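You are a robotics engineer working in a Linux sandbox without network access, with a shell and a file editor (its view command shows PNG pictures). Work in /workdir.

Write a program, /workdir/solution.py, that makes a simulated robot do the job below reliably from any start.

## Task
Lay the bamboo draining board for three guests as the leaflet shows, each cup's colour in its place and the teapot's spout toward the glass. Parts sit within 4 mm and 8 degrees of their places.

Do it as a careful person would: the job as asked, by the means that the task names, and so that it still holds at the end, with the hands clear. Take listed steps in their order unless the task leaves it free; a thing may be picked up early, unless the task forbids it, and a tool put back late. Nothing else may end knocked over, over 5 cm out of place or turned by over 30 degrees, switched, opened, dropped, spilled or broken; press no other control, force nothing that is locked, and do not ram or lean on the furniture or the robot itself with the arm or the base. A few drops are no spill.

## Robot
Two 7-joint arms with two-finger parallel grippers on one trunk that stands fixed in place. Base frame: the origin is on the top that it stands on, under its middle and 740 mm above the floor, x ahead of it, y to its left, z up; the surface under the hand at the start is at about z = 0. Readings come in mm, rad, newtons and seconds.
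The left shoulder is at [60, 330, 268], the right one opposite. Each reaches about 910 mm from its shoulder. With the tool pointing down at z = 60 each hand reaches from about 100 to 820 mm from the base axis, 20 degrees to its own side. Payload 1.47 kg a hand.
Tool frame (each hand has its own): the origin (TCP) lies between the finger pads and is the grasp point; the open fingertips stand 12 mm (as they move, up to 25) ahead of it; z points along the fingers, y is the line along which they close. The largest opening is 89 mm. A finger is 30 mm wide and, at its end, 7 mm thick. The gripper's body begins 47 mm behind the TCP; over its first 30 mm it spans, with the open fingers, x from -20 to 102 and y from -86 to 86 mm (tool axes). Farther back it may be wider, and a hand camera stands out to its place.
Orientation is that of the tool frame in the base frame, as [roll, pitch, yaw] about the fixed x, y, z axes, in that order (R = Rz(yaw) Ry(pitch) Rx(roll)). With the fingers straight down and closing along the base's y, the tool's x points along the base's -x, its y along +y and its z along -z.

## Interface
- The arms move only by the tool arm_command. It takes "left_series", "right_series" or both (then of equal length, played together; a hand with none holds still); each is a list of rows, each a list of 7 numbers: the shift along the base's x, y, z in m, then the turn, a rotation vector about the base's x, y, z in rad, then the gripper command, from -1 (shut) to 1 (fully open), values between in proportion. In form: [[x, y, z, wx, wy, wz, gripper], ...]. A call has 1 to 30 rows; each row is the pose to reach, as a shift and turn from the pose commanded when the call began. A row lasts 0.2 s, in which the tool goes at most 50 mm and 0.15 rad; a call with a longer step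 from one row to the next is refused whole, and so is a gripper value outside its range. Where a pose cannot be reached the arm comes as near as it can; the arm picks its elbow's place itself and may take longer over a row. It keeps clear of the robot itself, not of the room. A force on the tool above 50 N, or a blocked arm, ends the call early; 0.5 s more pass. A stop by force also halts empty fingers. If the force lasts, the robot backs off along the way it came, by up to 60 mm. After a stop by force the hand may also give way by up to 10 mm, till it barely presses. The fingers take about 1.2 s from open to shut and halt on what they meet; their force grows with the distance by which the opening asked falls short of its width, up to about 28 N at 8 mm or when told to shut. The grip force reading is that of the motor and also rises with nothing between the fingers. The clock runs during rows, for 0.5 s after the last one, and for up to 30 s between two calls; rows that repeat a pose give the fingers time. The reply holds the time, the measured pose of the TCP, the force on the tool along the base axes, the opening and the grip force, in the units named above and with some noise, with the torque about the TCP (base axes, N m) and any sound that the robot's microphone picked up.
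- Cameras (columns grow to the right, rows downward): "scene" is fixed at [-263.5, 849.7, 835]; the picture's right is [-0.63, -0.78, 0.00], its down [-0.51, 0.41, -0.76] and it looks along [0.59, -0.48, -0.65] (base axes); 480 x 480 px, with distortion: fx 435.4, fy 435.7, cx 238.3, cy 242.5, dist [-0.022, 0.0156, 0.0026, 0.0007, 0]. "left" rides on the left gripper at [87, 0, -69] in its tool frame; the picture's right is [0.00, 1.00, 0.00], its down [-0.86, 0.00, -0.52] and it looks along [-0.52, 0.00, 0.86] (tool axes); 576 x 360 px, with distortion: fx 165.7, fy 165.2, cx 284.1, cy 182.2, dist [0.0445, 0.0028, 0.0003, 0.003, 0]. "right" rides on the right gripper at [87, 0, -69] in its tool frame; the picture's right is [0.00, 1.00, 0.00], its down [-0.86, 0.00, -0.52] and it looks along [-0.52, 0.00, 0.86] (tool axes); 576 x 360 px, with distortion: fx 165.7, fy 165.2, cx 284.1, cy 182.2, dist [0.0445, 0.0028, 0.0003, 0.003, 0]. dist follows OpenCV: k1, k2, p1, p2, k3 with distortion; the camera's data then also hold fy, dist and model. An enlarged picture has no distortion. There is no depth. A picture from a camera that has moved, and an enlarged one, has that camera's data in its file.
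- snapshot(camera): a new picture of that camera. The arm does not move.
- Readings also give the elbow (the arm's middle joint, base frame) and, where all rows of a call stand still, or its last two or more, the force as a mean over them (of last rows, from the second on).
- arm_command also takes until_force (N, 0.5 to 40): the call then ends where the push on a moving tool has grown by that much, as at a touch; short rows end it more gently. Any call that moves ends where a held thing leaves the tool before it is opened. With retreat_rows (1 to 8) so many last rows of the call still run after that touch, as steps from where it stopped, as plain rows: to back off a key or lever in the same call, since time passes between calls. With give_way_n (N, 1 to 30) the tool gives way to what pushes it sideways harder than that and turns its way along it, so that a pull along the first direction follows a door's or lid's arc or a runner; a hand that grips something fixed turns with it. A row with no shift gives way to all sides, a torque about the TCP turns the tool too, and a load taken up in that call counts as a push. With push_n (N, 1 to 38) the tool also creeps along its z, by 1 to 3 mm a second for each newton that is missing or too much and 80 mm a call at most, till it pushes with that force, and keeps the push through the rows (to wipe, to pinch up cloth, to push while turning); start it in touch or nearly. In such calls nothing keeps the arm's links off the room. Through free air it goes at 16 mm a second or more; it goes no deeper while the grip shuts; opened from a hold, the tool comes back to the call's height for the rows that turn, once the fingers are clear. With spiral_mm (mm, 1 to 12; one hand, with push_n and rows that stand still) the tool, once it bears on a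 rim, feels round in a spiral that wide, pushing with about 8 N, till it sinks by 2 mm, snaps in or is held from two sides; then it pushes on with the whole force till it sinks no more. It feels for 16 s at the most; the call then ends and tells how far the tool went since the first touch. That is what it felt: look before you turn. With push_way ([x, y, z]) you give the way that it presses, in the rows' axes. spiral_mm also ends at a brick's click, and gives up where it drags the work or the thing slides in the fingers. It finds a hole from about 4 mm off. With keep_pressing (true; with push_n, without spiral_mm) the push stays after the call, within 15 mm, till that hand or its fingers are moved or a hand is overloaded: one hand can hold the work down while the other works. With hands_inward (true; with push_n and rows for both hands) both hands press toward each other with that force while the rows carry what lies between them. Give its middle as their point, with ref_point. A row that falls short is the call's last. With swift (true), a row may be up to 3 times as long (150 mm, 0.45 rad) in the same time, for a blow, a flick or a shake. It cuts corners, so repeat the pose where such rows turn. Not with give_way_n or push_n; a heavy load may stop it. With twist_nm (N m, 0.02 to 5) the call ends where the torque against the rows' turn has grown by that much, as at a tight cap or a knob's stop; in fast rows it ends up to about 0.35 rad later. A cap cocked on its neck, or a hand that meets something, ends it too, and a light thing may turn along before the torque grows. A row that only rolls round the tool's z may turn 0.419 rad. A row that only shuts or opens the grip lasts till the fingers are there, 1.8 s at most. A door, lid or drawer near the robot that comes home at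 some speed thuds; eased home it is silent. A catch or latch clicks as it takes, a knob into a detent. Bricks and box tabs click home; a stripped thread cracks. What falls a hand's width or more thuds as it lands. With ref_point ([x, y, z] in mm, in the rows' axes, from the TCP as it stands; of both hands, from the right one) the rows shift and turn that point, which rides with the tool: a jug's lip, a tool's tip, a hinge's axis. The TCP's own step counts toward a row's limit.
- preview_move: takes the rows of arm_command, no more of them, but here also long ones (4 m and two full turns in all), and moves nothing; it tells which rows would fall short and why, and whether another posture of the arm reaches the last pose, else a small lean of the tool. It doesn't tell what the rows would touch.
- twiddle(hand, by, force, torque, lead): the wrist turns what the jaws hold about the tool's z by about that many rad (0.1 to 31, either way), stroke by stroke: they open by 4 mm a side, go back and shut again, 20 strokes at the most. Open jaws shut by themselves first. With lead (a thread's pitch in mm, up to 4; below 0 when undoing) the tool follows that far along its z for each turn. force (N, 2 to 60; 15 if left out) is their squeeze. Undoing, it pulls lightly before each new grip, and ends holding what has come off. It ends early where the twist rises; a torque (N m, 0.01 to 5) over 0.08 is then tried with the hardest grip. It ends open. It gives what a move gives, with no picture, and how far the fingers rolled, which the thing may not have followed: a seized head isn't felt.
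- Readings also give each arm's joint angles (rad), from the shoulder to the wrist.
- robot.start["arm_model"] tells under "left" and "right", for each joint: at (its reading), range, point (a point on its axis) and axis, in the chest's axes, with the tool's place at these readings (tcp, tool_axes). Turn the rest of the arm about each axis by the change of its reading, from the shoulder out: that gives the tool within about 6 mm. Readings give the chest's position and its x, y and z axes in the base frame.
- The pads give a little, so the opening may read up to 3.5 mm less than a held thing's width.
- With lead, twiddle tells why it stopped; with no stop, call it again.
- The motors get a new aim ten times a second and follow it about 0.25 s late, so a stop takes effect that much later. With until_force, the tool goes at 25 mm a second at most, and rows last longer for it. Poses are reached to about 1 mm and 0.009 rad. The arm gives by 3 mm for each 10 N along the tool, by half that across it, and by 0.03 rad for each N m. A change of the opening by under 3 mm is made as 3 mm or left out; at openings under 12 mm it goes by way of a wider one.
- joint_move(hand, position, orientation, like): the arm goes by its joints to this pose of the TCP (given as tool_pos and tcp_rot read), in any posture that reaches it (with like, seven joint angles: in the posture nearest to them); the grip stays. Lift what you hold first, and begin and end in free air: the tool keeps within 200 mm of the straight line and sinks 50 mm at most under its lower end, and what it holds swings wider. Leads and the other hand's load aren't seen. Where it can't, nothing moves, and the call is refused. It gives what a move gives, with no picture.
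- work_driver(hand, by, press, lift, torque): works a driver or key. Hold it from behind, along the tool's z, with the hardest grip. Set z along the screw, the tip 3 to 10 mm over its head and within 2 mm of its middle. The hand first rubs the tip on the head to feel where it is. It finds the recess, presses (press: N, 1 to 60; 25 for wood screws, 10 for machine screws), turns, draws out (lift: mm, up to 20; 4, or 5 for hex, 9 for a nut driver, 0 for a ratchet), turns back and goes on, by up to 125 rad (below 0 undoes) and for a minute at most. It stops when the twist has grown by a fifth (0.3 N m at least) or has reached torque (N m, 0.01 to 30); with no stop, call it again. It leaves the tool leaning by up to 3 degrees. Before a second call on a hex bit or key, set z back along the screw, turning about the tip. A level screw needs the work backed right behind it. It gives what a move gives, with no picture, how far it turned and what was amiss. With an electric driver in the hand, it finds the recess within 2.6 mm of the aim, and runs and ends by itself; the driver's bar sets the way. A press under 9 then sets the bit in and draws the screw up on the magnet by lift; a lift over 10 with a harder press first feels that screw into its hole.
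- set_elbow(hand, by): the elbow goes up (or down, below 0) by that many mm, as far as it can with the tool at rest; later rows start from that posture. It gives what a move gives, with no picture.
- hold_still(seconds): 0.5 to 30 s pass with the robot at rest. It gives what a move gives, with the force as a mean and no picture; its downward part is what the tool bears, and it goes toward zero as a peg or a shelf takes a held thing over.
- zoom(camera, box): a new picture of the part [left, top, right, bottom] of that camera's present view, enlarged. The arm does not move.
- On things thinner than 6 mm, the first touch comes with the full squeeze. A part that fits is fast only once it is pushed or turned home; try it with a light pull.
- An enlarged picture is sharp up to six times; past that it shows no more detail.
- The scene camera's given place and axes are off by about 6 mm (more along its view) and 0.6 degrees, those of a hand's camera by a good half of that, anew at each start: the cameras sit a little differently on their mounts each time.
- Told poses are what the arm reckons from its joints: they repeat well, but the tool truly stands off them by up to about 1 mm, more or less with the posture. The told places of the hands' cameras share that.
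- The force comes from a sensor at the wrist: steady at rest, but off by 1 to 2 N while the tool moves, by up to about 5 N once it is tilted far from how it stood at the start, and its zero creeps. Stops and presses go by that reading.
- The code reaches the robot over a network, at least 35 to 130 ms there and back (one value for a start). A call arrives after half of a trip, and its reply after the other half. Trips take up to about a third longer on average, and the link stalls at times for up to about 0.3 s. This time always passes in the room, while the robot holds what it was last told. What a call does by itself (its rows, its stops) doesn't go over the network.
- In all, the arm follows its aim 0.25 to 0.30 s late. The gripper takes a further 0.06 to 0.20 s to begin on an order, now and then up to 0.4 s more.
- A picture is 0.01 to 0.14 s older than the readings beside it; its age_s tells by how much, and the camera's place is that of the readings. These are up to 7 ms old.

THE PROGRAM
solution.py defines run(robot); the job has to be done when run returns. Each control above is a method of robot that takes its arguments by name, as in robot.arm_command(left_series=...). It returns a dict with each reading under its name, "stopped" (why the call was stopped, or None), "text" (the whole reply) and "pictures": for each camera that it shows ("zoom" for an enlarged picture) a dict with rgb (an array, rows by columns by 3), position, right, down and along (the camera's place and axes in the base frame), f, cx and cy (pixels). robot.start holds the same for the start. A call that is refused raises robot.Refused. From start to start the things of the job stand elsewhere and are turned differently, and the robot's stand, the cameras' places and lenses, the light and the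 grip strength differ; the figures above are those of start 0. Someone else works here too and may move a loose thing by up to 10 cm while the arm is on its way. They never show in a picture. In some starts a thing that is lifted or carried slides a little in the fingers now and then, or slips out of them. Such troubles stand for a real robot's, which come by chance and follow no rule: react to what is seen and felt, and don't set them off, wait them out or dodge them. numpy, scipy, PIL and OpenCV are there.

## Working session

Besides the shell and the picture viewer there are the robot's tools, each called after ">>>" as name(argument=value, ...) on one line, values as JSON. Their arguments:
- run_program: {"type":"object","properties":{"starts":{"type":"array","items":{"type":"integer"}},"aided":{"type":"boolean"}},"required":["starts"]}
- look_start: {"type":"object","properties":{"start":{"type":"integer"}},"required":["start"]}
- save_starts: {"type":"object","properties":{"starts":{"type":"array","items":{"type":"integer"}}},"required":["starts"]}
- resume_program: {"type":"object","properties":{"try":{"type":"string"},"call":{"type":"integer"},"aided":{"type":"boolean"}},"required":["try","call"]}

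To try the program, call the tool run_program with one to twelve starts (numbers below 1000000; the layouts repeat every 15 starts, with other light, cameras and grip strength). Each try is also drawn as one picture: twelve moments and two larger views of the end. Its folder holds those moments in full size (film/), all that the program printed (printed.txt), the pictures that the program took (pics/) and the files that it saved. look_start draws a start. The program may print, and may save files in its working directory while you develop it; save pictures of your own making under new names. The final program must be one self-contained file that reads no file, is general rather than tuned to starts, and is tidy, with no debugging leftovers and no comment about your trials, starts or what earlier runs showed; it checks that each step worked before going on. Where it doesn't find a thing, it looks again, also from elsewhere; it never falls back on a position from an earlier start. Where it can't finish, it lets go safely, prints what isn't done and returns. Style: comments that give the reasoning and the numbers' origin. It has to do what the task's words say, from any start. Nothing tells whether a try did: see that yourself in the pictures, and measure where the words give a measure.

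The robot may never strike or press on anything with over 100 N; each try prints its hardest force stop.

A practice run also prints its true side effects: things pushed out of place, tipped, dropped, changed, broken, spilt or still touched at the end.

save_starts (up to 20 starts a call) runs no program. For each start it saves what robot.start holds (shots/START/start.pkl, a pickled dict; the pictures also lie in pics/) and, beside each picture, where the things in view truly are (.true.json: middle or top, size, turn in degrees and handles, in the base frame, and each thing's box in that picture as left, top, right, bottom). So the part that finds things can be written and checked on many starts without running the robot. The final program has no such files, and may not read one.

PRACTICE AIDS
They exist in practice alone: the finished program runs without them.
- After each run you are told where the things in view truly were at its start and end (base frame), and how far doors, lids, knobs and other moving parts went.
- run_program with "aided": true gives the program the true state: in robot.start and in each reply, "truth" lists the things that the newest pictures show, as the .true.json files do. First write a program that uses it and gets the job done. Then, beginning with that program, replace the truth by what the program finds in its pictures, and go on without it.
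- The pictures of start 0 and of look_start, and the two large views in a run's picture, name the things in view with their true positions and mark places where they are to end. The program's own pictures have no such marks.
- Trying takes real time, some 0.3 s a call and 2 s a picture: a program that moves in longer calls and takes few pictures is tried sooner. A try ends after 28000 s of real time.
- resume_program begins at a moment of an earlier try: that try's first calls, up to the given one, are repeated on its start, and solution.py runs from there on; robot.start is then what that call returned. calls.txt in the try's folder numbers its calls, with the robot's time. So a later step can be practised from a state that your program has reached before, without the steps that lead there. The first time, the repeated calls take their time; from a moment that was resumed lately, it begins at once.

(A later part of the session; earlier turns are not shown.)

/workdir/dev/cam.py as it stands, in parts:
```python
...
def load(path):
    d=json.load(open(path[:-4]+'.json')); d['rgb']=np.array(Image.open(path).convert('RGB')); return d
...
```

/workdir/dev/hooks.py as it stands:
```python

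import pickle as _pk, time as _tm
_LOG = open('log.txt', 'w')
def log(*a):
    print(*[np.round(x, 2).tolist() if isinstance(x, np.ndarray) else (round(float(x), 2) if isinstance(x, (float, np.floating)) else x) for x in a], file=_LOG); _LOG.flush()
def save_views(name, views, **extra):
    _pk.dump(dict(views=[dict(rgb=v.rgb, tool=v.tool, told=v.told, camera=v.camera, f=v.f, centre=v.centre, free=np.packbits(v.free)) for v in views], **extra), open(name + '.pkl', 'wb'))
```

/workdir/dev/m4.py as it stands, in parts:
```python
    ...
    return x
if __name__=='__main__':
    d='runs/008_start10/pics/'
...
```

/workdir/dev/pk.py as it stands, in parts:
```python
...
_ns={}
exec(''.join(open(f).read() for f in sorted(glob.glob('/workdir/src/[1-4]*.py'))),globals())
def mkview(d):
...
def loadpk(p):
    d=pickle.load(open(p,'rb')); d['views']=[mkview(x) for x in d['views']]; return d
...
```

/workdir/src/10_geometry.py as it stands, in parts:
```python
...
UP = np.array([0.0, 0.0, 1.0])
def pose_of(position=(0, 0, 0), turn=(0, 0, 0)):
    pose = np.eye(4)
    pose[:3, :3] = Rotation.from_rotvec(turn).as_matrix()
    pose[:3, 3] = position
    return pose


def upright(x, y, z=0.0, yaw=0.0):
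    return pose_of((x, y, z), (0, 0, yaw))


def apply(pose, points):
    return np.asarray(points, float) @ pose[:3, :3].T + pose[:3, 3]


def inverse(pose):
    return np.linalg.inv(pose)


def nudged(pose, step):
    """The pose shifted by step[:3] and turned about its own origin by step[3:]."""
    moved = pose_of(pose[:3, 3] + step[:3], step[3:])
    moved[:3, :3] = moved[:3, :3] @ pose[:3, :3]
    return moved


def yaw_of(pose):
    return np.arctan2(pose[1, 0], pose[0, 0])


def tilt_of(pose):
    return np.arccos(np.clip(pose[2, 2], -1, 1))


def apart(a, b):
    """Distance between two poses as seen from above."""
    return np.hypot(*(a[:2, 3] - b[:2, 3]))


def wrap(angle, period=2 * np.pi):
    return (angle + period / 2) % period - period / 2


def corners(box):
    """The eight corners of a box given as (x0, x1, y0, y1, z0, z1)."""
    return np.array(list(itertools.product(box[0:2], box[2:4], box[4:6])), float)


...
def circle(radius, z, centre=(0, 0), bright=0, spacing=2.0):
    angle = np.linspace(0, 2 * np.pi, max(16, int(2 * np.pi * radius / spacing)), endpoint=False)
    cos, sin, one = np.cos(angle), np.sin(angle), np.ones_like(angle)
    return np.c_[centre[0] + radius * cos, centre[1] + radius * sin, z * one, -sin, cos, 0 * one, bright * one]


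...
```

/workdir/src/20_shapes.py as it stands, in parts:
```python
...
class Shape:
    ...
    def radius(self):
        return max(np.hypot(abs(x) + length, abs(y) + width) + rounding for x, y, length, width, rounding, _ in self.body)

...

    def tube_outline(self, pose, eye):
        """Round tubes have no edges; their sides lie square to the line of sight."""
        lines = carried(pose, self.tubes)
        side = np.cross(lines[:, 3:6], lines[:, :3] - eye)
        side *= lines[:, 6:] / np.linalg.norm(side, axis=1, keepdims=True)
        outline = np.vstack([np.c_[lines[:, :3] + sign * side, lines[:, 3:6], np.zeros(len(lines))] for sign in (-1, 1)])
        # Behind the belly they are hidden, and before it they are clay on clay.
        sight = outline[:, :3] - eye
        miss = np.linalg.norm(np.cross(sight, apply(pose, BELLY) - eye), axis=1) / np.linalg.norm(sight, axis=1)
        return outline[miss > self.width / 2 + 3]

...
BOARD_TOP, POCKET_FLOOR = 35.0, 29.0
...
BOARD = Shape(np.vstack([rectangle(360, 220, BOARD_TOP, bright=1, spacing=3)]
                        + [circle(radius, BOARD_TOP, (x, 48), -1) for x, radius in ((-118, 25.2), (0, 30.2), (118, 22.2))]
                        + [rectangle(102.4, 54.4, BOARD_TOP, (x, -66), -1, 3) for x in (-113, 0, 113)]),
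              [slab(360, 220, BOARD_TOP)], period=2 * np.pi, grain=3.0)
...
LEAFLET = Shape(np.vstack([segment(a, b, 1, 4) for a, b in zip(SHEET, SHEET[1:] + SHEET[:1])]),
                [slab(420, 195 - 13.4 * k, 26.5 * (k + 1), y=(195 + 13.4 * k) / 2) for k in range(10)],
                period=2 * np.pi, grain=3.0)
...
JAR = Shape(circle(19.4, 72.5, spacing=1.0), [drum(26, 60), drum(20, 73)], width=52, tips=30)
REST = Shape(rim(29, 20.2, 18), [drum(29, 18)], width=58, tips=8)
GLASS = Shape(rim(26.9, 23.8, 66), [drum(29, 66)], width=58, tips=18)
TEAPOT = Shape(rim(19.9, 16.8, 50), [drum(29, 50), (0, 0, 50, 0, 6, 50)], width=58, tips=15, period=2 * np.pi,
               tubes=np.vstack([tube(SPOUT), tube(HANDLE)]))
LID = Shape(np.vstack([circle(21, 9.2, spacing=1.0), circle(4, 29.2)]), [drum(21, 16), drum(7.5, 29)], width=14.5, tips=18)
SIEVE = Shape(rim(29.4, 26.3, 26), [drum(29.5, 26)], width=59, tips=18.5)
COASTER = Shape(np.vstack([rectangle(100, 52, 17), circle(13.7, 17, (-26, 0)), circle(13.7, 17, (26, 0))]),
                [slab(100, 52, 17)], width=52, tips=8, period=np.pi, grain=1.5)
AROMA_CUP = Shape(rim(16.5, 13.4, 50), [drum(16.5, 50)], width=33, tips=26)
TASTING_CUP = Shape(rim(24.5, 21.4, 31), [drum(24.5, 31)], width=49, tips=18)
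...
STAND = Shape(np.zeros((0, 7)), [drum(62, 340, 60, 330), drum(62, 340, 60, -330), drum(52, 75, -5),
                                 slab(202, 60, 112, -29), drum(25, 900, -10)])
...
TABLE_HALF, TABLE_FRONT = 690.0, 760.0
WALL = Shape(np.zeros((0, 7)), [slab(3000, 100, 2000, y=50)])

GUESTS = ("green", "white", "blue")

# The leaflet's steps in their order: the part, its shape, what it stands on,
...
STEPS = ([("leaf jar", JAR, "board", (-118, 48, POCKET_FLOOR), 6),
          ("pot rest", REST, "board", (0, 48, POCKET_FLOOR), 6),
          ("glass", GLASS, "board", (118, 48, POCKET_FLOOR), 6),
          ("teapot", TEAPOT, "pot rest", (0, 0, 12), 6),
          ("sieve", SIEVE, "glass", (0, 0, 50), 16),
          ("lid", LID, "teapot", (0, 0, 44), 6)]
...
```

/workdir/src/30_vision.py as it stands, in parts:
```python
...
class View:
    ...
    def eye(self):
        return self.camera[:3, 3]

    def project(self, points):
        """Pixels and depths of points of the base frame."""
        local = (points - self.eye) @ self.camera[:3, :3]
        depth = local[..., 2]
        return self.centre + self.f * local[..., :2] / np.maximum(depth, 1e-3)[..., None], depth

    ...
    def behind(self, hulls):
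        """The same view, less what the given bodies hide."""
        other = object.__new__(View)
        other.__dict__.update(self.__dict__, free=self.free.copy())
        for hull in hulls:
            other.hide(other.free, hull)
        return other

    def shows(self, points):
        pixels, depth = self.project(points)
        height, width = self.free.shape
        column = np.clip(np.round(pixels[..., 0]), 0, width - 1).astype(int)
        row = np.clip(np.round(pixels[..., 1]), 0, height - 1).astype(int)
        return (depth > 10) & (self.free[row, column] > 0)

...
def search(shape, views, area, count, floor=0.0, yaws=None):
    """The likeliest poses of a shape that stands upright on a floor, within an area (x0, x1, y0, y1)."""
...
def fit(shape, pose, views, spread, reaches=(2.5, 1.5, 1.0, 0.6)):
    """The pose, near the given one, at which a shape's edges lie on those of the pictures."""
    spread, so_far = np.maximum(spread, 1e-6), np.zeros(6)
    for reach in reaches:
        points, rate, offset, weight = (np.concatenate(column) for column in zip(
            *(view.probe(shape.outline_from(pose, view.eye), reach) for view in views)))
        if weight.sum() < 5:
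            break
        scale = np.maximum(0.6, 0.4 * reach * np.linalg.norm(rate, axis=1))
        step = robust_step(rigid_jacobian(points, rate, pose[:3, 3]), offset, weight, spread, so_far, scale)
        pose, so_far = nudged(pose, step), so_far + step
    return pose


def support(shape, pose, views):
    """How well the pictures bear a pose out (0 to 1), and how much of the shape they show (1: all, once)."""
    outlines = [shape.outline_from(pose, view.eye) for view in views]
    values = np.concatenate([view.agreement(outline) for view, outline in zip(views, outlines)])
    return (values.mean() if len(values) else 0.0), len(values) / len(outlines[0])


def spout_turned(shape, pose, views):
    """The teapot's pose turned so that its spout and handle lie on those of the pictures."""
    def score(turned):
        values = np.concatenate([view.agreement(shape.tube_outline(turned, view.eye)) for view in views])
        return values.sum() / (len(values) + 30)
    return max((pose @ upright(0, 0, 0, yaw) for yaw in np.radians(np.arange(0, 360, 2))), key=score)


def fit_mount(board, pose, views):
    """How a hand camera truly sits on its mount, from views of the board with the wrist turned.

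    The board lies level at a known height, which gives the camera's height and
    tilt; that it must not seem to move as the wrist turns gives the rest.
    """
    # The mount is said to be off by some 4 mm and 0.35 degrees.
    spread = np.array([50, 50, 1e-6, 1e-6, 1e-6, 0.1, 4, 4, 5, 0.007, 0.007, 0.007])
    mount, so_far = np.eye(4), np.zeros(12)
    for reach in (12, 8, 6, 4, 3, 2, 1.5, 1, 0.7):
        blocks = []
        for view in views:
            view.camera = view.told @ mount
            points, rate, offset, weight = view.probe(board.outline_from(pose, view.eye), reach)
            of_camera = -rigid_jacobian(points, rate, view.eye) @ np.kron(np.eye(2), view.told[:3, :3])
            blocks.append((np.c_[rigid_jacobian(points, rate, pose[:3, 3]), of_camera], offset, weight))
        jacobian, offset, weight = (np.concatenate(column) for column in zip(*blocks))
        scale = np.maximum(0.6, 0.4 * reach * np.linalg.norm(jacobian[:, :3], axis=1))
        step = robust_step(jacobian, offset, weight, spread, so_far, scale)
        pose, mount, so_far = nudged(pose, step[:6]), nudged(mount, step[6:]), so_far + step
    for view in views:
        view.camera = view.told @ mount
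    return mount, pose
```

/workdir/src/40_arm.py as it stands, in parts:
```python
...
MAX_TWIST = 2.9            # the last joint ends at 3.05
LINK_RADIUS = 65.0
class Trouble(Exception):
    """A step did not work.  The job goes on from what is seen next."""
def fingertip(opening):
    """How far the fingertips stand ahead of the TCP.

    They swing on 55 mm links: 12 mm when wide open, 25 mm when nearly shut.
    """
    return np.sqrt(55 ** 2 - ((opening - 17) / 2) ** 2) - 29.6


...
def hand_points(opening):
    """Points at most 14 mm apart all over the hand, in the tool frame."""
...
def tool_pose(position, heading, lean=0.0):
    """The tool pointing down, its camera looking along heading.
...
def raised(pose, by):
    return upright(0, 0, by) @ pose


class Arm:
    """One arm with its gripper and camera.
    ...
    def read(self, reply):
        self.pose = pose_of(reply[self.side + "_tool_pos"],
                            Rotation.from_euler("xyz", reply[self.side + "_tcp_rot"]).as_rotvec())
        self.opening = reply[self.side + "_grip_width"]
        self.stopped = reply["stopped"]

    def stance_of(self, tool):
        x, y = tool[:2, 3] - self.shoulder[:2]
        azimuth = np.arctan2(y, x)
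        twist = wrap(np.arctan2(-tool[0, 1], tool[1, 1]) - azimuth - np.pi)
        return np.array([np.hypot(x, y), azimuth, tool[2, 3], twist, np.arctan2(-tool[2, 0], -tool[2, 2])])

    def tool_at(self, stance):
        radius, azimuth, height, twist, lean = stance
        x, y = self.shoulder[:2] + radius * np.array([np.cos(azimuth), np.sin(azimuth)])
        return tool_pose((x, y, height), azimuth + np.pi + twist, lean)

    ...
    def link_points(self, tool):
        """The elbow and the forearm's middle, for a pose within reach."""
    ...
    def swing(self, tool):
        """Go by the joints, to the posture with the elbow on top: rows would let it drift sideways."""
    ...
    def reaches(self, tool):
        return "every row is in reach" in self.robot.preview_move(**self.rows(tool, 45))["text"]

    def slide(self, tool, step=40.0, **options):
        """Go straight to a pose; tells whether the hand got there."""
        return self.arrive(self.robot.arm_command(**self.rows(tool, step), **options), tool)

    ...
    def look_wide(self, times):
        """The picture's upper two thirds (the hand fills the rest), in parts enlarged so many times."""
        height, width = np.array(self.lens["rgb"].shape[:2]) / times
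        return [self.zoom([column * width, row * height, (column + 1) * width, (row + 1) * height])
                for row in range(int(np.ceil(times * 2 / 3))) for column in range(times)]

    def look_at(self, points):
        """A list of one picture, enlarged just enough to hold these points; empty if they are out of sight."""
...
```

```bash
cd /workdir; for d in runs/011_*; do echo $d; cat $d/log.txt; done; df -h . | tail -1
```

```text
runs/011_start32
[([327.0, -239.0], -90, [0.6, 1.79]), ([324.0, -119.0], -89, [0.34, 2.05]), ([423.0, -240.0], 89, [0.32, 1.55])] 12.67
mount [2.23, 3.29, 2.95] [-4.89, 1.76, 0.37] [319.94, -239.47, 0.0] -89.96 [0.95, 7.49]
[509.9, -0.97, 290.0, 2.1, 0.0] [[107.34, 261.64, 553.77], [207.07, 117.35, 545.38]]
[330.0, -0.45, 290.0, -2.1, 0.0] [[-27.29, 372.04, 549.36], [130.85, 295.96, 543.18]]
mount [3.56, 1.86, -1.1] [-5.28, 2.39, -2.47] [319.64, -240.2, 0.0] -89.74 [0.96, 7.73]
[330.0, -0.2, 290.0, 2.1, 0.0] [[-34.86, -310.28, 549.36], [136.97, -345.96, 543.18]]
[446.96, -0.87, 290.0, -2.1, 0.0] [[73.64, -345.89, 564.87], [187.17, -479.12, 550.93]]
125.87
runs/011_start36
[([289.0, 48.0], -90, [0.71, 2.0]), ([289.0, -65.0], -90, [0.37, 2.0]), ([290.0, 161.0], -90, [0.36, 1.97])] 12.07
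mount [-3.54, -1.32, 3.92] [-2.66, 1.63, 5.47] [287.5, 42.86, 0.0] -90.04 [0.97, 8.01]
[330.0, -0.44, 290.0, 2.1, 0.0] [[-27.56, 371.6, 549.36], [131.06, 296.51, 543.18]]
[330.0, 0.46, 290.0, -2.1, 0.0] [[-26.91, 287.26, 549.36], [130.53, 364.78, 543.18]]
mount [1.08, 0.49, -0.81] [-4.12, 5.63, 2.7] [287.99, 43.0, 0.0] -90.41 [0.97, 7.98]
[365.69, 0.66, 290.0, 2.1, 0.0] [[11.9, -366.96, 559.33], [150.83, -260.14, 548.16]]
[330.0, -0.19, 290.0, -2.1, 0.0] [[-35.05, -311.16, 549.36], [137.13, -345.07, 543.18]]
124.85
runs/011_start37
[([319.0, 276.0], -90, [0.68, 1.71]), ([320.0, 164.0], -90, [0.33, 1.99]), ([317.0, 390.0], -89, [0.41, 1.28])] 11.83
mount [3.27, -1.96, -6.85] [0.47, -3.53, 7.48] [316.64, 278.2, 0.0] -90.42 [0.94, 7.53]
[330.0, 0.33, 290.0, 2.1, 0.0] [[-31.73, 298.63, 549.66], [134.45, 355.04, 543.33]]
[476.69, 0.92, 290.0, -2.1, 0.0] [[90.72, 369.77, 561.61], [197.25, 508.82, 549.31]]
mount [-0.92, 1.25, 2.5] [-3.81, -2.75, 3.07] [316.45, 275.68, 0.0] -89.88 [0.97, 7.64]
[540.25, 1.0, 290.0, 2.1, 0.0] [[120.79, -234.76, 543.58], [215.01, -86.61, 540.29]]
[339.08, 0.55, 290.0, -2.1, 0.0] [[-14.94, -375.73, 552.67], [135.04, -284.73, 544.83]]
118.6
runs/011_start42
[([376.0, 267.0], -94, [0.56, 1.65]), ([245.0, 277.0], 86, [0.37, 1.72]), ([367.0, 157.0], -94, [0.25, 1.94])] 12.48
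mount [0.52, -2.05, -4.44] [4.33, 3.99, 1.9] [379.24, 271.14, -0.0] -94.97 [0.97, 7.54]
[330.0, 0.3, 290.0, 2.1, 0.0] [[-32.41, 300.78, 549.46], [134.99, 353.47, 543.23]]
[471.02, 0.91, 290.0, -2.1, 0.0] [[87.63, 365.16, 562.32], [195.43, 503.2, 549.66]]
mount [4.47, -0.39, -4.93] [1.43, -4.37, -1.71] [380.64, 270.23, -0.0] -94.95 [0.97, 7.52]
[535.57, 1.0, 290.0, 2.1, 0.0] [[118.81, -238.89, 545.24], [213.84, -91.28, 541.12]]
[336.24, 0.53, 290.0, -2.1, 0.0] [[-18.07, -376.03, 551.56], [133.2, -287.15, 544.28]]
121.48
runs/011_start43
[([296.0, 97.0], -84, [0.84, 2.07]), ([163.0, 81.0], 97, [0.49, 1.82]), ([283.0, 208.0], -84, [0.4, 1.92])] 12.14
mount [1.26, 0.58, 7.57] [0.09, -0.33, -0.86] [292.67, 96.53, 0.0] -83.15 [0.97, 7.92]
[330.0, -0.28, 290.0, 2.1, 0.0] [[-33.2, 356.82, 549.46], [135.45, 308.28, 543.23]]
[350.32, 0.6, 290.0, -2.1, 0.0] [[-3.23, 287.15, 555.73], [141.93, 385.52, 546.37]]
mount [-2.41, 1.81, 2.82] [2.66, 0.32, 3.36] [294.46, 95.64, 0.0] -83.51 [0.95, 8.0]
[400.1, 0.76, 290.0, 2.1, 0.0] [[41.14, -347.92, 564.56], [168.03, -227.32, 550.78]]
[330.0, -0.02, 290.0, -2.1, 0.0] [[-36.97, -328.54, 549.46], [138.5, -331.18, 543.23]]
119.81
/dev/vda        252G  2.0G   80G   3% /
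```

```bash
cd /workdir && cat > dev/s1.py <<'EOF'
import sys; sys.path.insert(0,'/workdir/dev')
from pk import *
import time
K=dict(jar=JAR,rest=REST,glass=GLASS,teapot=TEAPOT,lid=LID,sieve=SIEVE,coaster=COASTER,aroma=AROMA_CUP,tasting=TASTING_CUP)
for r in sys.argv[1:]:
    d=loadpk(f'runs/{r}/survey.pkl'); V=d['views']; b=d['board']; s=int(r.split('start')[1])%15
    T=pickle.load(open(f'shots/{s}/start.pkl','rb')).get('truth') or d['truth']
    T=d['truth']; print('==',r); area=(0,760,b[1,3]-670,b[1,3]+670)
    t=time.time()
    for p in search(LEAFLET,V,(b[0,3]+110,760,b[1,3]-200,b[1,3]+200),3,yaws=-np.pi/2+np.arange(-.3,.3,.02)):
        q=fit(LEAFLET,p,V,np.array([20,20,0,0,0,.1]),(30,20,12,8,5,3,2)); print('  leaflet',p[:2,3].round(),q[:2,3].round(1),round(np.degrees(yaw_of(q)),1),np.round(support(LEAFLET,q,V),2))
    for n,sh in K.items():
        t=time.time(); out=[]
        for p in search(sh,V,area,6 if n in('coaster','aroma','tasting') else 4):
            W=[v for v in V if v.shows(apply(p,sh.edges[::8,:3])).any()]
            if sh.tubes is not None: p=spout_turned(sh,p,W)
            p=fit(sh,p,W,np.array([3,3,0,0,0,.05*(sh.period>0)])); sc,seen=support(sh,p,W)
            near=min(T,key=lambda x:np.hypot(*(p[:2,3]-x['centre'][:2]))); e=np.hypot(*(p[:2,3]-near['centre'][:2]))
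            ok=n in near['name'] and e<5
            tag=''
            if ok and n in('aroma','tasting'):
                ring=apply(p,circle(sh.width/2-1.5,sh.height)[:,:3]); c=[]
                for v in W:
                    px=np.round(v.project(ring[v.shows(ring)])[0]).astype(int); c.append(v.rgb[px[:,1],px[:,0]])
                tag=near['name'][:2]+str(np.median(np.vstack(c),axis=0).astype(int).tolist())
            if ok and sh.period: tag='y%.1f'%np.degrees(wrap(yaw_of(p)-np.radians(near['yaw']),sh.period))
            out.append(f"{'*' if ok else ''}{sc:.2f}/{seen:.0f}"+(f" e{e:.1f} {tag}" if ok else f"({near['name'].split()[-1] if e<40 else p[:2,3].round().astype(int).tolist()})"))
        print(f'  {n} {time.time()-t:.1f}s',' | '.join(out))
EOF
python3 dev/s1.py 011_start32 011_start36 011_start42 > /tmp/a.txt & python3 dev/s1.py 011_start43 011_start37; wait; cat /tmp/a.txt
```

```text
== 011_start43
  leaflet [545.  55.] [545.8  56.1] -89.2 [0.74 3.22]
  leaflet [404. 133.] [403.2 146.5] -83.0 [0.28 4.53]
  leaflet [ 758. -104.] [ 760.  -113.8] -90.8 [0.27 1.08]
  jar 2.9s *0.88/4 e1.8  | 0.37/4(cup) | 0.32/4(cup) | 0.26/4(cup)
  rest 3.3s *0.89/6 e1.5  | 0.50/5(sieve) | 0.38/8(cup) | 0.47/4(cup)
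  glass 2.4s *0.84/4 e1.0  | 0.26/4(jar) | 0.27/5(teapot) | 0.24/5(sieve)
  teapot 4.0s *0.76/7 e1.8 y-0.0 | 0.39/5(cup) | 0.37/9(cup) | 0.32/8(cup)
  lid 3.6s *0.92/5 e2.2  | 0.49/6(rest) | 0.34/8(cup) | 0.34/4(cup)
  sieve 3.5s *0.95/5 e0.8  | 0.44/8(cup) | 0.49/4(cup) | 0.44/6(teapot)
  coaster 3.3s *0.82/6 e0.6 y0.3 | *0.75/7 e2.2 y-0.4 | *0.59/7 e1.8 y0.1 | 0.28/8([235, -21]) | 0.25/8([208, 199]) | 0.23/9([222, 90])
  aroma 2.4s *0.98/5 e0.3 wh[253, 255, 251] | *0.95/7 e1.0 bl[88, 115, 167] | *0.86/7 e1.0 gr[134, 177, 137] | 0.56/6(teapot) | 0.23/4(cup) | 0.34/6([564, 95])
  tasting 3.0s *0.96/8 e1.1 wh[251, 251, 227] | *0.98/4 e0.8 gr[156, 199, 159] | *0.95/4 e1.6 bl[70, 107, 165] | 0.50/8([354, -15]) | 0.58/9([327, 219]) | 0.39/6(teapot)
== 011_start37
  leaflet [546. 241.] [545.6 237.4] -90.9 [0.68 3.54]
  leaflet [432. 256.] [431.9 249.9] -88.6 [0.21 4.09]
  leaflet [753. 469.] [750.6 472.9] -90.9 [0.17 1.49]
  jar 2.4s *0.82/8 e0.6  | 0.30/4(cup) | 0.23/3([740, 345]) | 0.31/4(cup)
  rest 3.0s *0.71/7 e1.6  | 0.51/5(sieve) | 0.39/6(cup) | 0.37/6(cup)
  glass 2.9s *0.87/4 e1.1  | 0.25/8(jar) | 0.19/5(sieve) | 0.17/7(teapot)
  teapot 4.7s *0.60/8 e1.1 y3.5 | 0.33/8(cup) | 0.32/8(cup) | 0.29/8(cup)
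  lid 3.1s 0.69/4(lid) | 0.52/7(rest) | 0.35/5(cup) | 0.34/5(sieve)
  sieve 3.1s *0.83/5 e0.2  | 0.49/6(cup) | 0.45/6(cup) | 0.36/7(teapot)
  coaster 2.6s 0.64/6(coaster) | *0.59/7 e2.6 y-0.7 | *0.52/5 e1.8 y-0.7 | 0.30/7([246, 165]) | 0.26/8([245, 282]) | 0.25/7([243, 390])
  aroma 2.2s *0.85/7 e0.4 gr[151, 173, 129] | *0.84/7 e0.5 bl[65, 83, 110] | *0.81/8 e1.2 wh[214, 183, 153] | 0.57/7(teapot) | 0.27/6(cup) | 0.28/6(cup)
  tasting 2.7s *0.94/6 e0.8 bl[68, 89, 129] | *0.89/6 e0.3 wh[255, 240, 207] | *0.84/5 e1.2 gr[153, 175, 131] | 0.56/6([362, 396]) | 0.49/5(sieve) | 0.49/8([365, 159])
== 011_start32
  leaflet [ 538. -221.] [ 537.3 -218.4] -88.1 [0.84 3.64]
  leaflet [ 436. -218.] [ 435.3 -226.3] -90.7 [0.26 4.18]
  leaflet [757. -41.] [757.3 -51.8] -90.1 [0.32 1.33]
  jar 2.7s *0.97/7 e1.1  | 0.41/4(cup) | 0.44/5(cup) | 0.25/5(teapot)
  rest 2.8s *0.84/5 e0.7  | 0.57/5(sieve) | 0.46/6(cup) | 0.40/6(cup)
  glass 2.5s *0.94/5 e0.7  | 0.25/5(teapot) | 0.28/7(jar) | 0.16/4([156, 137])
  teapot 4.5s *0.81/5 e1.8 y-0.0 | 0.38/9(cup) | 0.38/4(cup) | 0.32/7(cup)
  lid 3.8s *0.78/8 e0.3  | 0.47/5(rest) | 0.39/5(sieve) | 0.48/5(cup)
  sieve 3.4s *0.94/5 e1.2  | 0.51/6(cup) | 0.57/4(cup) | 0.45/6(teapot)
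  coaster 3.2s *0.76/5 e1.1 y0.3 | *0.77/8 e0.5 y0.3 | *0.70/8 e0.9 y-0.2 | 0.31/8([249, -352]) | 0.27/7([247, -129]) | 0.25/8([249, -246])
  aroma 2.7s *0.96/7 e0.6 bl[116, 174, 252] | *0.99/4 e1.2 gr[203, 255, 255] | *0.93/8 e1.0 wh[218, 255, 255] | 0.55/6(teapot) | 0.29/6(cup) | 0.24/7([556, -179])
  tasting 2.8s *0.98/6 e1.2 bl[98, 162, 254] | *0.96/6 e0.5 gr[196, 255, 254] | *0.82/5 e0.6 wh[208, 255, 255] | 0.58/6([368, -358]) | 0.54/5(sieve) | 0.54/8([368, -121])
== 011_start36
  leaflet [551.  59.] [549.1  61.4] -89.9 [0.83 3.01]
  leaflet [404.  44.] [402.1  44.1] -90.9 [0.3  4.48]
  leaflet [ 758. -157.] [ 758.5 -159.1] -90.2 [0.28 1.12]
  jar 2.5s *0.80/7 e0.9  | 0.34/2(teapot) | 0.38/4(cup) | 0.32/2(cup)
  rest 3.5s 0.85/4([138, 475]) | 0.48/5(cup) | 0.41/7(cup) | 0.39/6(sieve)
  glass 2.4s *0.94/4 e1.1  | 0.32/2(teapot) | 0.28/7(jar) | 0.23/4([570, -93])
  teapot 3.6s *0.68/3 e3.0 y-0.6 | 0.36/6(cup) | 0.34/7(cup) | 0.23/3(cup)
  lid 3.4s *0.85/7 e1.8  | 0.49/4([132, 478]) | 0.32/5(cup) | 0.43/5(cup)
  sieve 2.9s *0.87/6 e1.1  | 0.53/7(cup) | 0.54/5(cup) | 0.44/4([144, 474])
  coaster 2.9s *0.88/6 e1.2 y0.1 | *0.84/8 e0.9 y-0.2 | *0.77/7 e1.0 y0.5 | 0.27/8([213, 42]) | 0.31/6([371, 383]) | 0.30/8([213, 153])
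  aroma 2.7s *0.96/7 e0.2 gr[165, 200, 152] | *0.99/6 e0.5 bl[118, 133, 174] | *0.65/3 e2.0 wh[245, 228, 202] | 0.61/2(teapot) | 0.36/7([569, 100]) | 0.30/7(cup)
  tasting 2.4s *0.97/7 e0.8 wh[255, 255, 247] | *0.98/5 e0.1 bl[83, 110, 160] | *0.93/7 e0.6 gr[136, 162, 123] | 0.61/9([336, 162]) | 0.55/10([336, -75]) | 0.44/6(sieve)
== 011_start42
  leaflet [533. 289.] [533.  291.9] -90.9 [0.82 3.71]
  leaflet [758.  70.] [758.5  68.1] -90.1 [0.34 1.32]
  leaflet [758. 469.] [757.  468.8] -90.1 [0.23 1.47]
  jar 2.5s *0.90/6 e1.1  | 0.46/2(teapot) | 0.39/7(cup) | 0.33/2(teapot)
  rest 2.9s *0.93/6 e1.2  | 0.50/6(sieve) | 0.34/8(cup) | 0.39/6(cup)
  glass 2.7s *0.87/7 e0.8  | 0.26/6(jar) | 0.22/5(sieve) | 0.25/2(teapot)
  teapot 3.5s *0.79/2 e2.4 y0.6 | 0.35/9(cup) | 0.32/6(cup) | 0.38/6(cup)
  lid 2.8s *0.70/6 e1.4  | 0.54/6(rest) | 0.26/8(cup) | 0.33/6(sieve)
  sieve 2.7s *0.94/6 e0.6  | 0.45/7(cup) | 0.42/8(cup) | 0.47/6(cup)
  coaster 2.4s *0.90/4 e0.2 y-0.4 | *0.82/8 e0.8 y0.0 | *0.78/7 e0.9 y0.1 | 0.29/8([303, 162]) | 0.35/5([327, 770]) | 0.34/7([370, 639])
  aroma 2.6s *0.97/8 e0.3 wh[216, 198, 174] | *0.99/4 e0.5 bl[94, 109, 148] | *0.93/5 e1.6 gr[127, 149, 116] | 0.60/2(teapot) | 0.28/6(cup) | 0.27/5(sieve)
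  tasting 2.7s *0.94/7 e1.0 wh[219, 202, 178] | *0.96/8 e0.7 bl[90, 104, 141] | *0.96/6 e0.8 gr[135, 164, 126] | 0.59/8([438, 382]) | 0.52/6(sieve) | 0.47/7([418, 148])
```

```bash
cd /workdir && python3 - <<'EOF'
import sys; sys.path.insert(0,'/workdir/dev')
from pk import *
d=loadpk('runs/011_start37/survey.pkl'); V=d['views']; T=d['truth']
for nm,sh,c in (('lid',LID,(120,655,0,0)),('rest',REST,(491,425,0,0)),('coaster',COASTER,(191,553,0,np.radians(-152))),('board',BOARD,(316,276,0,-np.pi/2))):
    p=upright(*c); out=[]
    for k,v in enumerate(V):
        if v.shows(apply(p,sh.edges[:,:3])).mean()>(.5 if nm!='board' else .3):
            q=search(sh,[v],(c[0]-15,c[0]+15,c[1]-15,c[1]+15),1,yaws=[c[3]])
            if q:
                q=fit(sh,q[0],[v],np.array([5,5,0,0,0,.03*(sh.period>0)])); out.append((k,(q[:2,3]-c[:2]).round(1).tolist(),int(np.linalg.norm(v.eye[:2]-c[:2])),round(float(support(sh,q,[v])[0]),2)))
    print(nm,out)
del d,V
for r in (32,36,37,42,43):
    d=loadpk(f'runs/011_start{r}/survey.pkl'); V=d['views']; out=[]
    for t in sorted(d['truth'],key=lambda t:t['name'].split()[::-1]):
        if 'aroma' in t['name'] or 'tasting' in t['name']:
            sh=AROMA_CUP if 'aroma' in t['name'] else TASTING_CUP; p=upright(*t['centre'][:2])
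            ring=apply(p,np.vstack([circle(k*sh.width/2,sh.height)[:,:3] for k in (.2,.4,.6)])); c=[]
            for v in V:
                px=np.round(v.project(ring[v.shows(ring)])[0]).astype(int); c.append(v.rgb[px[:,1],px[:,0]])
            c=np.vstack(c).astype(float); c=c[c.max(1)<250]; L=np.log(c+10)
            out.append(t['name'][:2]+str(np.median(np.c_[L[:,1]-L[:,0],L[:,2]-L[:,1]],axis=0).round(2).tolist()))
    print(r,*out); del d,V
EOF
```

```text
lid [(5, [1.5, 4.8], 384, 0.83), (9, [0.3, 5.4], 390, 0.85), (28, [-2.7, 4.3], 313, 0.82), (35, [-2.4, 4.5], 262, 0.92)]
rest [(4, [-1.6, 0.4], 160, 0.92), (7, [-1.5, 0.1], 48, 0.96), (16, [-1.9, 0.6], 200, 0.87), (21, [-6.2, -0.0], 377, 0.84), (29, [-5.9, 1.4], 364, 0.88), (39, [0.1, -1.2], 387, 0.91), (53, [0.3, -0.9], 372, 0.92)]
coaster [(4, [0.0, 3.8], 260, 0.85), (5, [0.1, 4.2], 260, 0.85), (10, [-0.3, 3.9], 283, 0.75), (18, [-3.7, 3.6], 182, 0.83), (28, [-3.5, 3.8], 313, 0.71), (32, [-3.6, 3.8], 202, 0.83)]
board [(1, [-2.7, 2.9], 78, 0.97), (10, [-1.9, 2.4], 235, 0.95), (15, [-2.5, 3.0], 223, 0.97), (16, [-2.4, 2.8], 223, 0.96), (21, [-6.5, 2.0], 450, 0.95), (40, [0.6, -0.4], 236, 0.98), (50, [1.1, -0.1], 155, 0.99)]
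32 bl[0.69, 0.74] gr[0.61, -0.27] wh[0.17, -0.01] bl[0.79, 0.63] gr[0.53, -0.15] wh[0.17, 0.0]
36 bl[0.5, 0.69] gr[0.32, -0.38] wh[-0.1, -0.15] bl[0.59, 0.56] gr[0.29, -0.33] wh[-0.1, -0.14]
37 bl[0.37, 0.61] gr[0.34, -0.49] wh[-0.16, -0.21] bl[0.53, 0.55] gr[0.27, -0.39] wh[-0.14, -0.17]
42 bl[0.36, 0.67] gr[0.45, -0.55] wh[-0.11, -0.21] bl[0.58, 0.62] gr[0.33, -0.38] wh[-0.09, -0.15]
43 bl[0.58, 0.68] gr[0.4, -0.38] wh[-0.03, -0.16] bl[0.69, 0.6] gr[0.37, -0.31] wh[-0.02, -0.12]
```

```bash
cd /workdir && python3 - <<'EOF'
import sys; sys.path.insert(0,'/workdir/dev')
from pk import *
for r in (37,43,32):
    d=loadpk(f'runs/011_start{r}/survey.pkl'); V=d['views']; b=d['board']; print(r)
    for k in range(0,72,6):
        W=V[k:k+6]
        sc,seen=support(BOARD,b,W)
        if seen<.4: continue
        q=fit(BOARD,b,W,np.array([10,10,10,.03,.03,.03]),(8,6,4,3,2,1.5,1,.7,.7))
        E=b@inverse(q); t=W[0].tool; tt=E@t
        print('  ',k//18,'tool',t[:3,3].round(),'true-told pos',(tt[:3,3]-t[:3,3]).round(1),'rot mrad',(Rotation.from_matrix(E[:3,:3]).as_rotvec()*1000).round(1),np.round(support(BOARD,q,W),2))
    del d,V
EOF
```

```text
37
   0 tool [373. 436. 290.] true-told pos [ 1.1 -1.4 -0.1] rot mrad [-4.7 -1.8  9.6] [0.98 0.63]
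   0 tool [373. 436. 290.] true-told pos [ 0.7 -0.7 -0.3] rot mrad [-5.5 -1.2  9.2] [0.96 0.97]
   0 tool [373. 436. 290.] true-told pos [ 0.1 -2.1 -0.1] rot mrad [-2.  -4.4 10. ] [0.97 1.09]
   1 tool [350. 707. 290.] true-told pos [ 2.3 -2.4 -0.1] rot mrad [ 0.4 -1.8 10.1] [0.96 0.79]
   2 tool [350. 126. 290.] true-told pos [-0.5 -0.1 -0.3] rot mrad [ 1.2 -1.3  0.3] [0.98 0.86]
   2 tool [350. 126. 290.] true-told pos [-1.3  0.2 -0. ] rot mrad [-0.  -4.6 -0.4] [0.99 0.77]
   2 tool [350. 126. 290.] true-told pos [-0.9  0.   0.2] rot mrad [-0.6 -0.7 -0.5] [0.99 1.11]
43
   0 tool [378. 239. 290.] true-told pos [ 1.8 -1.1  0.1] rot mrad [-2.6 -2.3 -5. ] [0.98 0.54]
   0 tool [377. 239. 290.] true-told pos [ 2.6 -1.7  0.4] rot mrad [ 0.  -1.2 -6.3] [0.98 1.09]
   0 tool [377. 239. 290.] true-told pos [ 1.8 -1.   0.2] rot mrad [-1.  -2.5 -5.7] [0.97 0.96]
   1 tool [350. 527. 290.] true-told pos [ 4.  -1.1  0.5] rot mrad [ -0.6  -1.3 -13.6] [0.95 0.98]
   1 tool [350. 527. 290.] true-told pos [ 4.9 -1.5 -1. ] rot mrad [-2.1  1.  -6.9] [0.97 0.49]
   2 tool [350. -54. 290.] true-told pos [-0.9 -0.6 -0.8] rot mrad [ 3.6 -0.9 -0.2] [0.96 0.87]
   2 tool [350. -54. 290.] true-told pos [-1.7 -0.2 -0.1] rot mrad [ 0.9 -2.5 -0.2] [0.98 0.94]
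   2 tool [350. -54. 290.] true-told pos [-0.   0.1 -0. ] rot mrad [-0.6  2.2 -0.4] [0.98 0.81]
   3 tool [ 390. -335.  290.] true-told pos [-1.6  0.3 -0.2] rot mrad [0.5 0.5 0. ] [0.95 0.92]
32
   0 tool [350. -90. 290.] true-told pos [-0.5 -1.   0.1] rot mrad [0.4 2.4 3.3] [0.97 1.08]
   0 tool [351. -89. 290.] true-told pos [-1.7 -1.2  0.2] rot mrad [ 1.3 -2.7  4. ] [0.97 0.78]
   0 tool [350. -89. 290.] true-told pos [-1.4 -0.4 -0.3] rot mrad [-2.1 -1.   4.1] [0.96 0.86]
   1 tool [357. 187. 290.] true-told pos [-1.1 -1.5 -0.3] rot mrad [1.5 2.6 2. ] [0.98 0.4 ]
   2 tool [ 384. -398.  290.] true-told pos [-0.7 -0.2 -0.1] rot mrad [ 1.9 -4.4 -0. ] [0.98 1.06]
   2 tool [ 383. -397.  290.] true-told pos [ 0.3 -0.3  0.2] rot mrad [ 0.9 -0.9 -0.5] [0.98 1.04]
   2 tool [ 383. -397.  290.] true-told pos [-1.1  0.5  0.4] rot mrad [-0.3 -6.1  0.8] [0.99 0.58]
   3 tool [ 350. -670.  290.] true-told pos [ 0.6 -0.1  0. ] rot mrad [-0.5 -2.3 -0.7] [0.97 0.86]
```

```bash
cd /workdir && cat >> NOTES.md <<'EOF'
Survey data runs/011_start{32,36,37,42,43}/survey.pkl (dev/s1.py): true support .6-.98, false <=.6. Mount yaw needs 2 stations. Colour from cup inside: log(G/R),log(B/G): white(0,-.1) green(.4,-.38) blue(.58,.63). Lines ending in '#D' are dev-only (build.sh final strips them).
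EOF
cat > src/50_scene.py <<'EOF'


# ---------------------------------------------------------------------------
# What stands where.
# ---------------------------------------------------------------------------

# Support for a pose: bare wood gives up to 0.3, a round thing of another kind
# up to 0.6, and the thing itself from 0.6 in deep shade to nearly 1.
THERE, FOUND, SURE = 0.4, 0.5, 0.8


class Thing:
    """A thing with the pose that it was last seen in, kept relative to whatever carries it."""

    def __init__(self, name, shape, pose=None, base=None, seat=None, sink=0.0):
        self.name, self.shape, self.base, self.seat, self.sink = name, shape, base, seat, sink
        self.carrier, self.offset = None, pose

    @property
    def pose(self):
        return self.offset if self.carrier is None else self.carrier.pose @ self.offset

    def put(self, pose, carrier=None):
        self.carrier, self.offset = carrier, pose if carrier is None else inverse(carrier.pose) @ pose

    @property
    def goal(self):
        return self.base.pose @ self.seat

    def is_at(self, goal):
        """Seats leave 1.2 mm of play and are 5 mm deep or more, so a part on a seat's edge stands high or askew."""
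        error = inverse(goal) @ self.shape.turned_like(self.pose, goal)
        return (np.hypot(*error[:2, 3]) < 3 and error[2, 3] < 2.5
                and tilt_of(error) < np.radians(3.5) and abs(yaw_of(error)) < np.radians(5))

    @property
    def is_home(self):
        return self.base is None or (self.carrier is self.base and self.base.is_home and self.is_at(self.goal))

    @property
    def points(self):
        return apply(self.pose, np.vstack(self.shape.hulls))

    def blocks(self):
        """Its body in the base frame, as rows of (x, y, yaw, half length, half width, rounding, top)."""
        pose, rows = self.pose, []
        for (x, y, length, width, rounding, top), hull in zip(self.shape.body, self.shape.hulls):
            askew = top / 2 * np.sin(tilt_of(pose))
            rows.append((*apply(pose, (x, y, top / 2))[:2], yaw_of(pose), length, width, rounding + askew,
                         apply(pose, hull)[:, 2].max()))
        return rows


def gap(points, blocks):
    """The least distance from these points to the blocks, which are solid down to the table; 100 mm at most."""
    def sideways(points, blocks):
        x, y, yaw, length, width, rounding, _ = blocks.T
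        dx, dy, cos, sin = points[:, :1] - x, points[:, 1:2] - y, np.cos(yaw), np.sin(yaw)
        outside = np.hypot(np.maximum(abs(dx * cos + dy * sin) - length, 0), np.maximum(abs(dy * cos - dx * sin) - width, 0))
        return np.maximum(outside - rounding, 0)

    middle = points.mean(axis=0, keepdims=True)
    near = blocks[sideways(middle, blocks)[0] < np.hypot(*(points - middle)[:, :2].T).max() + 100]
    return np.hypot(sideways(points, near), np.maximum(points[:, 2:] - near[:, 6], 0)).min(initial=100.0)


def around(pose, reach):
    x, y = pose[:2, 3]
    return x - reach, x + reach, y - reach, y + reach


class Scene:
    def __init__(self):
        self.stand, self.wall = Thing("stand", STAND, np.eye(4)), Thing("wall", WALL)
        self.board, self.leaflet = Thing("board", BOARD), Thing("leaflet", LEAFLET)
        named = {"board": self.board}
        for name, shape, base, place, sink in STEPS:
            named[name] = Thing(name, shape, None, named[base], upright(*place), sink)
        self.parts = [named[step[0]] for step in STEPS]
        self.table = None

    def lay_out(self, board):
        self.board.put(board)
        y = board[1, 3]
        self.wall.put(upright(0, y + TABLE_HALF))
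        self.table = (0, TABLE_FRONT, y - TABLE_HALF + 20, y + TABLE_HALF - 20)

    def known(self, *but):
        return [thing for thing in (self.stand, self.wall, self.board, self.leaflet, *self.parts)
                if thing.offset is not None and thing not in but]

    def blocks(self, *but):
        return np.array([row for thing in self.known(*but) for row in thing.blocks()])

    def forget(self, thing):
        """Whatever stood on it is no longer known either."""
        for part in self.parts:
            if part.carrier is thing:
                self.forget(part)
        thing.put(None)

    def unhidden(self, thing, views):
        """These views, less what other things hide of this one: only what stands higher than its edges can."""
        level = apply(thing.pose, thing.shape.edges[:, :3])[:, 2].min()
        hulls = [apply(other.pose, hull) for other in self.known(thing, self.wall) for hull in other.shape.hulls]
        hulls = [np.maximum(hull, (-np.inf, -np.inf, level)) for hull in hulls if hull[:, 2].max() > level + 1]
        return [view.behind(hulls) for view in views]

    def measure(self, thing, views, reach, freedom):
        """The best pose within reach (mm) of where a thing is thought to be, its support, and how much of it shows."""
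        if not views:
            return thing.pose, 0.0, 0.0
        shape, guess = thing.shape, thing.pose
        views = self.unhidden(thing, views)
        best = best_fit(shape, [guess], views, freedom)
        if best[1] < SURE and best[2] > 0:
            guesses = search(shape, views, around(guess, reach), 2, guess[2, 3])
            guesses = [shape.turned_like(pose, guess) for pose in guesses]
            if freedom is ASKEW:
                guesses += [tipped for pose in (guess, *guesses[:1]) for tipped in tipped_ways(shape, pose)]
            other = best_fit(shape, guesses, views, freedom)
            # A sliver of an outline fits anywhere, so another pose must show enough and be clearly better.
            if other[1] > best[1] + 0.03 and other[2] > min(0.3, best[2]):
                best = other
        log("   measure", thing.name, "moved", (best[0] - guess)[:3, 3], "tilt", np.degrees(tilt_of(best[0])), "yaw", np.degrees(wrap(yaw_of(best[0]) - yaw_of(guess))), "sup", best[1], "seen", best[2])  #D
        return best

    def find(self, things, views, area):
        """Give poses to these lost parts: the best borne out among those that stand clear of all else."""
        board, candidates = self.board, []
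        for shape in {id(thing.shape): thing.shape for thing in things}.values():
            for floor in (0.0, BOARD_TOP):
                for pose in search(shape, views, area, 3 + 2 * sum(thing.shape is shape for thing in things), floor):
                    if (gap(pose[None, :3, 3] * (1, 1, 0), np.array(board.blocks())) == 0) == (floor > 0):
                        near = [view for view in views if view.shows(apply(pose, shape.edges[::8, :3])).any()]
                        pose, score, seen = best_fit(shape, [pose], near, FLAT)
                        if score > FOUND and seen > 0.5:
                            # A longer outline is less likely to match by chance, or to match a part of something else.
                            candidates.append((score * np.sqrt(len(shape.edges)), shape, pose))
        for _, shape, pose in sorted(candidates, key=lambda candidate: -candidate[0]):
            wanted = [thing for thing in things if thing.shape is shape and thing.offset is None]
            core = apply(pose, np.vstack([shape.hulls[0] * 0.7, (0, 0, 0)]) + UP)
            if wanted and gap(core, self.blocks()) > 0:
                wanted[0].put(pose)
        for shape in (AROMA_CUP, TASTING_CUP):
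            self.sort_by_colour([thing for thing in things if thing.shape is shape], views)
        log("   find", [(thing.name, None if thing.pose is None else thing.pose[:3, 3].round().tolist()) for thing in things])  #D

    @staticmethod
    def sort_by_colour(cups, views):
        """Share out the poses among these cups of one shape so that each gets the one of its colour."""
        found = [(cup.offset, cup.carrier, tint_inside(cup.shape, cup.pose, views)) for cup in cups if cup.offset is not None]
        order = min(itertools.permutations(cups, len(found)), key=lambda order: sum(
            np.linalg.norm(tint - TINTS[cup.name.split()[0]]) for cup, (_, _, tint) in zip(order, found)))
        for cup in cups:
            cup.put(None)
        for cup, (offset, carrier, _) in zip(order, found):
            cup.offset, cup.carrier = offset, carrier

    def find_leaflet(self, views):
        """It stands beyond the board and faces the robot; its lower edge leads to it."""
        x, y = self.board.pose[:2, 3]
        guesses = search(LEAFLET, views, (x + 110, TABLE_FRONT, y - 300, y + 300), 3, yaws=-np.pi / 2 + np.arange(-0.5, 0.5, 0.02))
        pose, score, _ = best_fit(LEAFLET, guesses, views, FLAT * 7, (30, 20, 12, 8, 5, 3, 2))
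        log("   leaflet", pose[:3, 3] if pose is not None else None, score)  #D
        if score > THERE:
            self.leaflet.put(pose)
EOF
cat > src/60_planner.py <<'EOF'


# ---------------------------------------------------------------------------
# Choosing the arm, the grip and the way.
# ---------------------------------------------------------------------------

OPEN_TO_PICK, OPEN_TO_LEAVE = 14, 10  # wider than the part, both sides together
HOVER = 60.0                          # of the fingertips or a part's foot over their aim, for a first look
LEANS = (0.0, 0.17, -0.17, 0.35, -0.35, 0.52, -0.52)


def grips_for(shape):
    """The tool's poses in a part's frame, each with a cost for being less than the plain one."""
    # The teapot is held by its belly, with the spout toward the camera or away from it.
    angles = [end + off for end in (0, np.pi) for off in (0, 0.4, -0.4)] if shape is TEAPOT else [0.0]
    for lean, angle in itertools.product(LEANS, angles):
        # A leaning finger is set so that the part's axis runs slantwise over its pad from near the lower corner.
        aside = 20 * np.sin(lean)
        height = shape.tips + (15 - abs(aside)) * abs(np.sin(lean))
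        grip = tool_pose((0, 0, height), angle, lean) @ pose_of((-aside, 0, -fingertip(shape.width)))
        yield 3 * abs(lean) + abs(np.sin(angle)), grip


def hover_height(shape):
    return shape.height - shape.tips + HOVER


@dataclass
class Plan:
    cost: float
    arm: Arm = None
    pick: np.ndarray = None  # the tool's pose on the part
    spot: np.ndarray = None  # where on the table the part goes first; None if it goes straight to its place


class Planner:
    def __init__(self, scene, arms):
        self.scene, self.arms = scene, arms
        self.refused = []  # (arm, tool pose) that the robot turned out not to reach

    def link_room(self, arm, tool):
        """The robot keeps its links off itself but not off the wall or the leaflet."""
        tall = [row for thing in (self.scene.wall, self.scene.leaflet) if thing.offset is not None for row in thing.blocks()]
        return gap(arm.link_points(tool), np.array(tall)) - LINK_RADIUS

    def strain(self, arm, tool, rise, opening, blocks):
        """How awkward it is to come down to this pose from so far above it; infinite if it can't be done."""
        slack = min(arm.slack(tool), arm.slack(raised(tool, rise)))
        twist = abs(arm.stance_of(tool)[3])
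        if slack < 0 or twist > MAX_TWIST or any(
                other is arm and apart(pose, tool) < 25 and np.abs(pose - tool)[:3, :3].max() < 0.15
                for other, pose in self.refused):
            return np.inf
        points = apply(tool, hand_points(round(opening)))
        # What is lower than the fingertips is what the part stands on.
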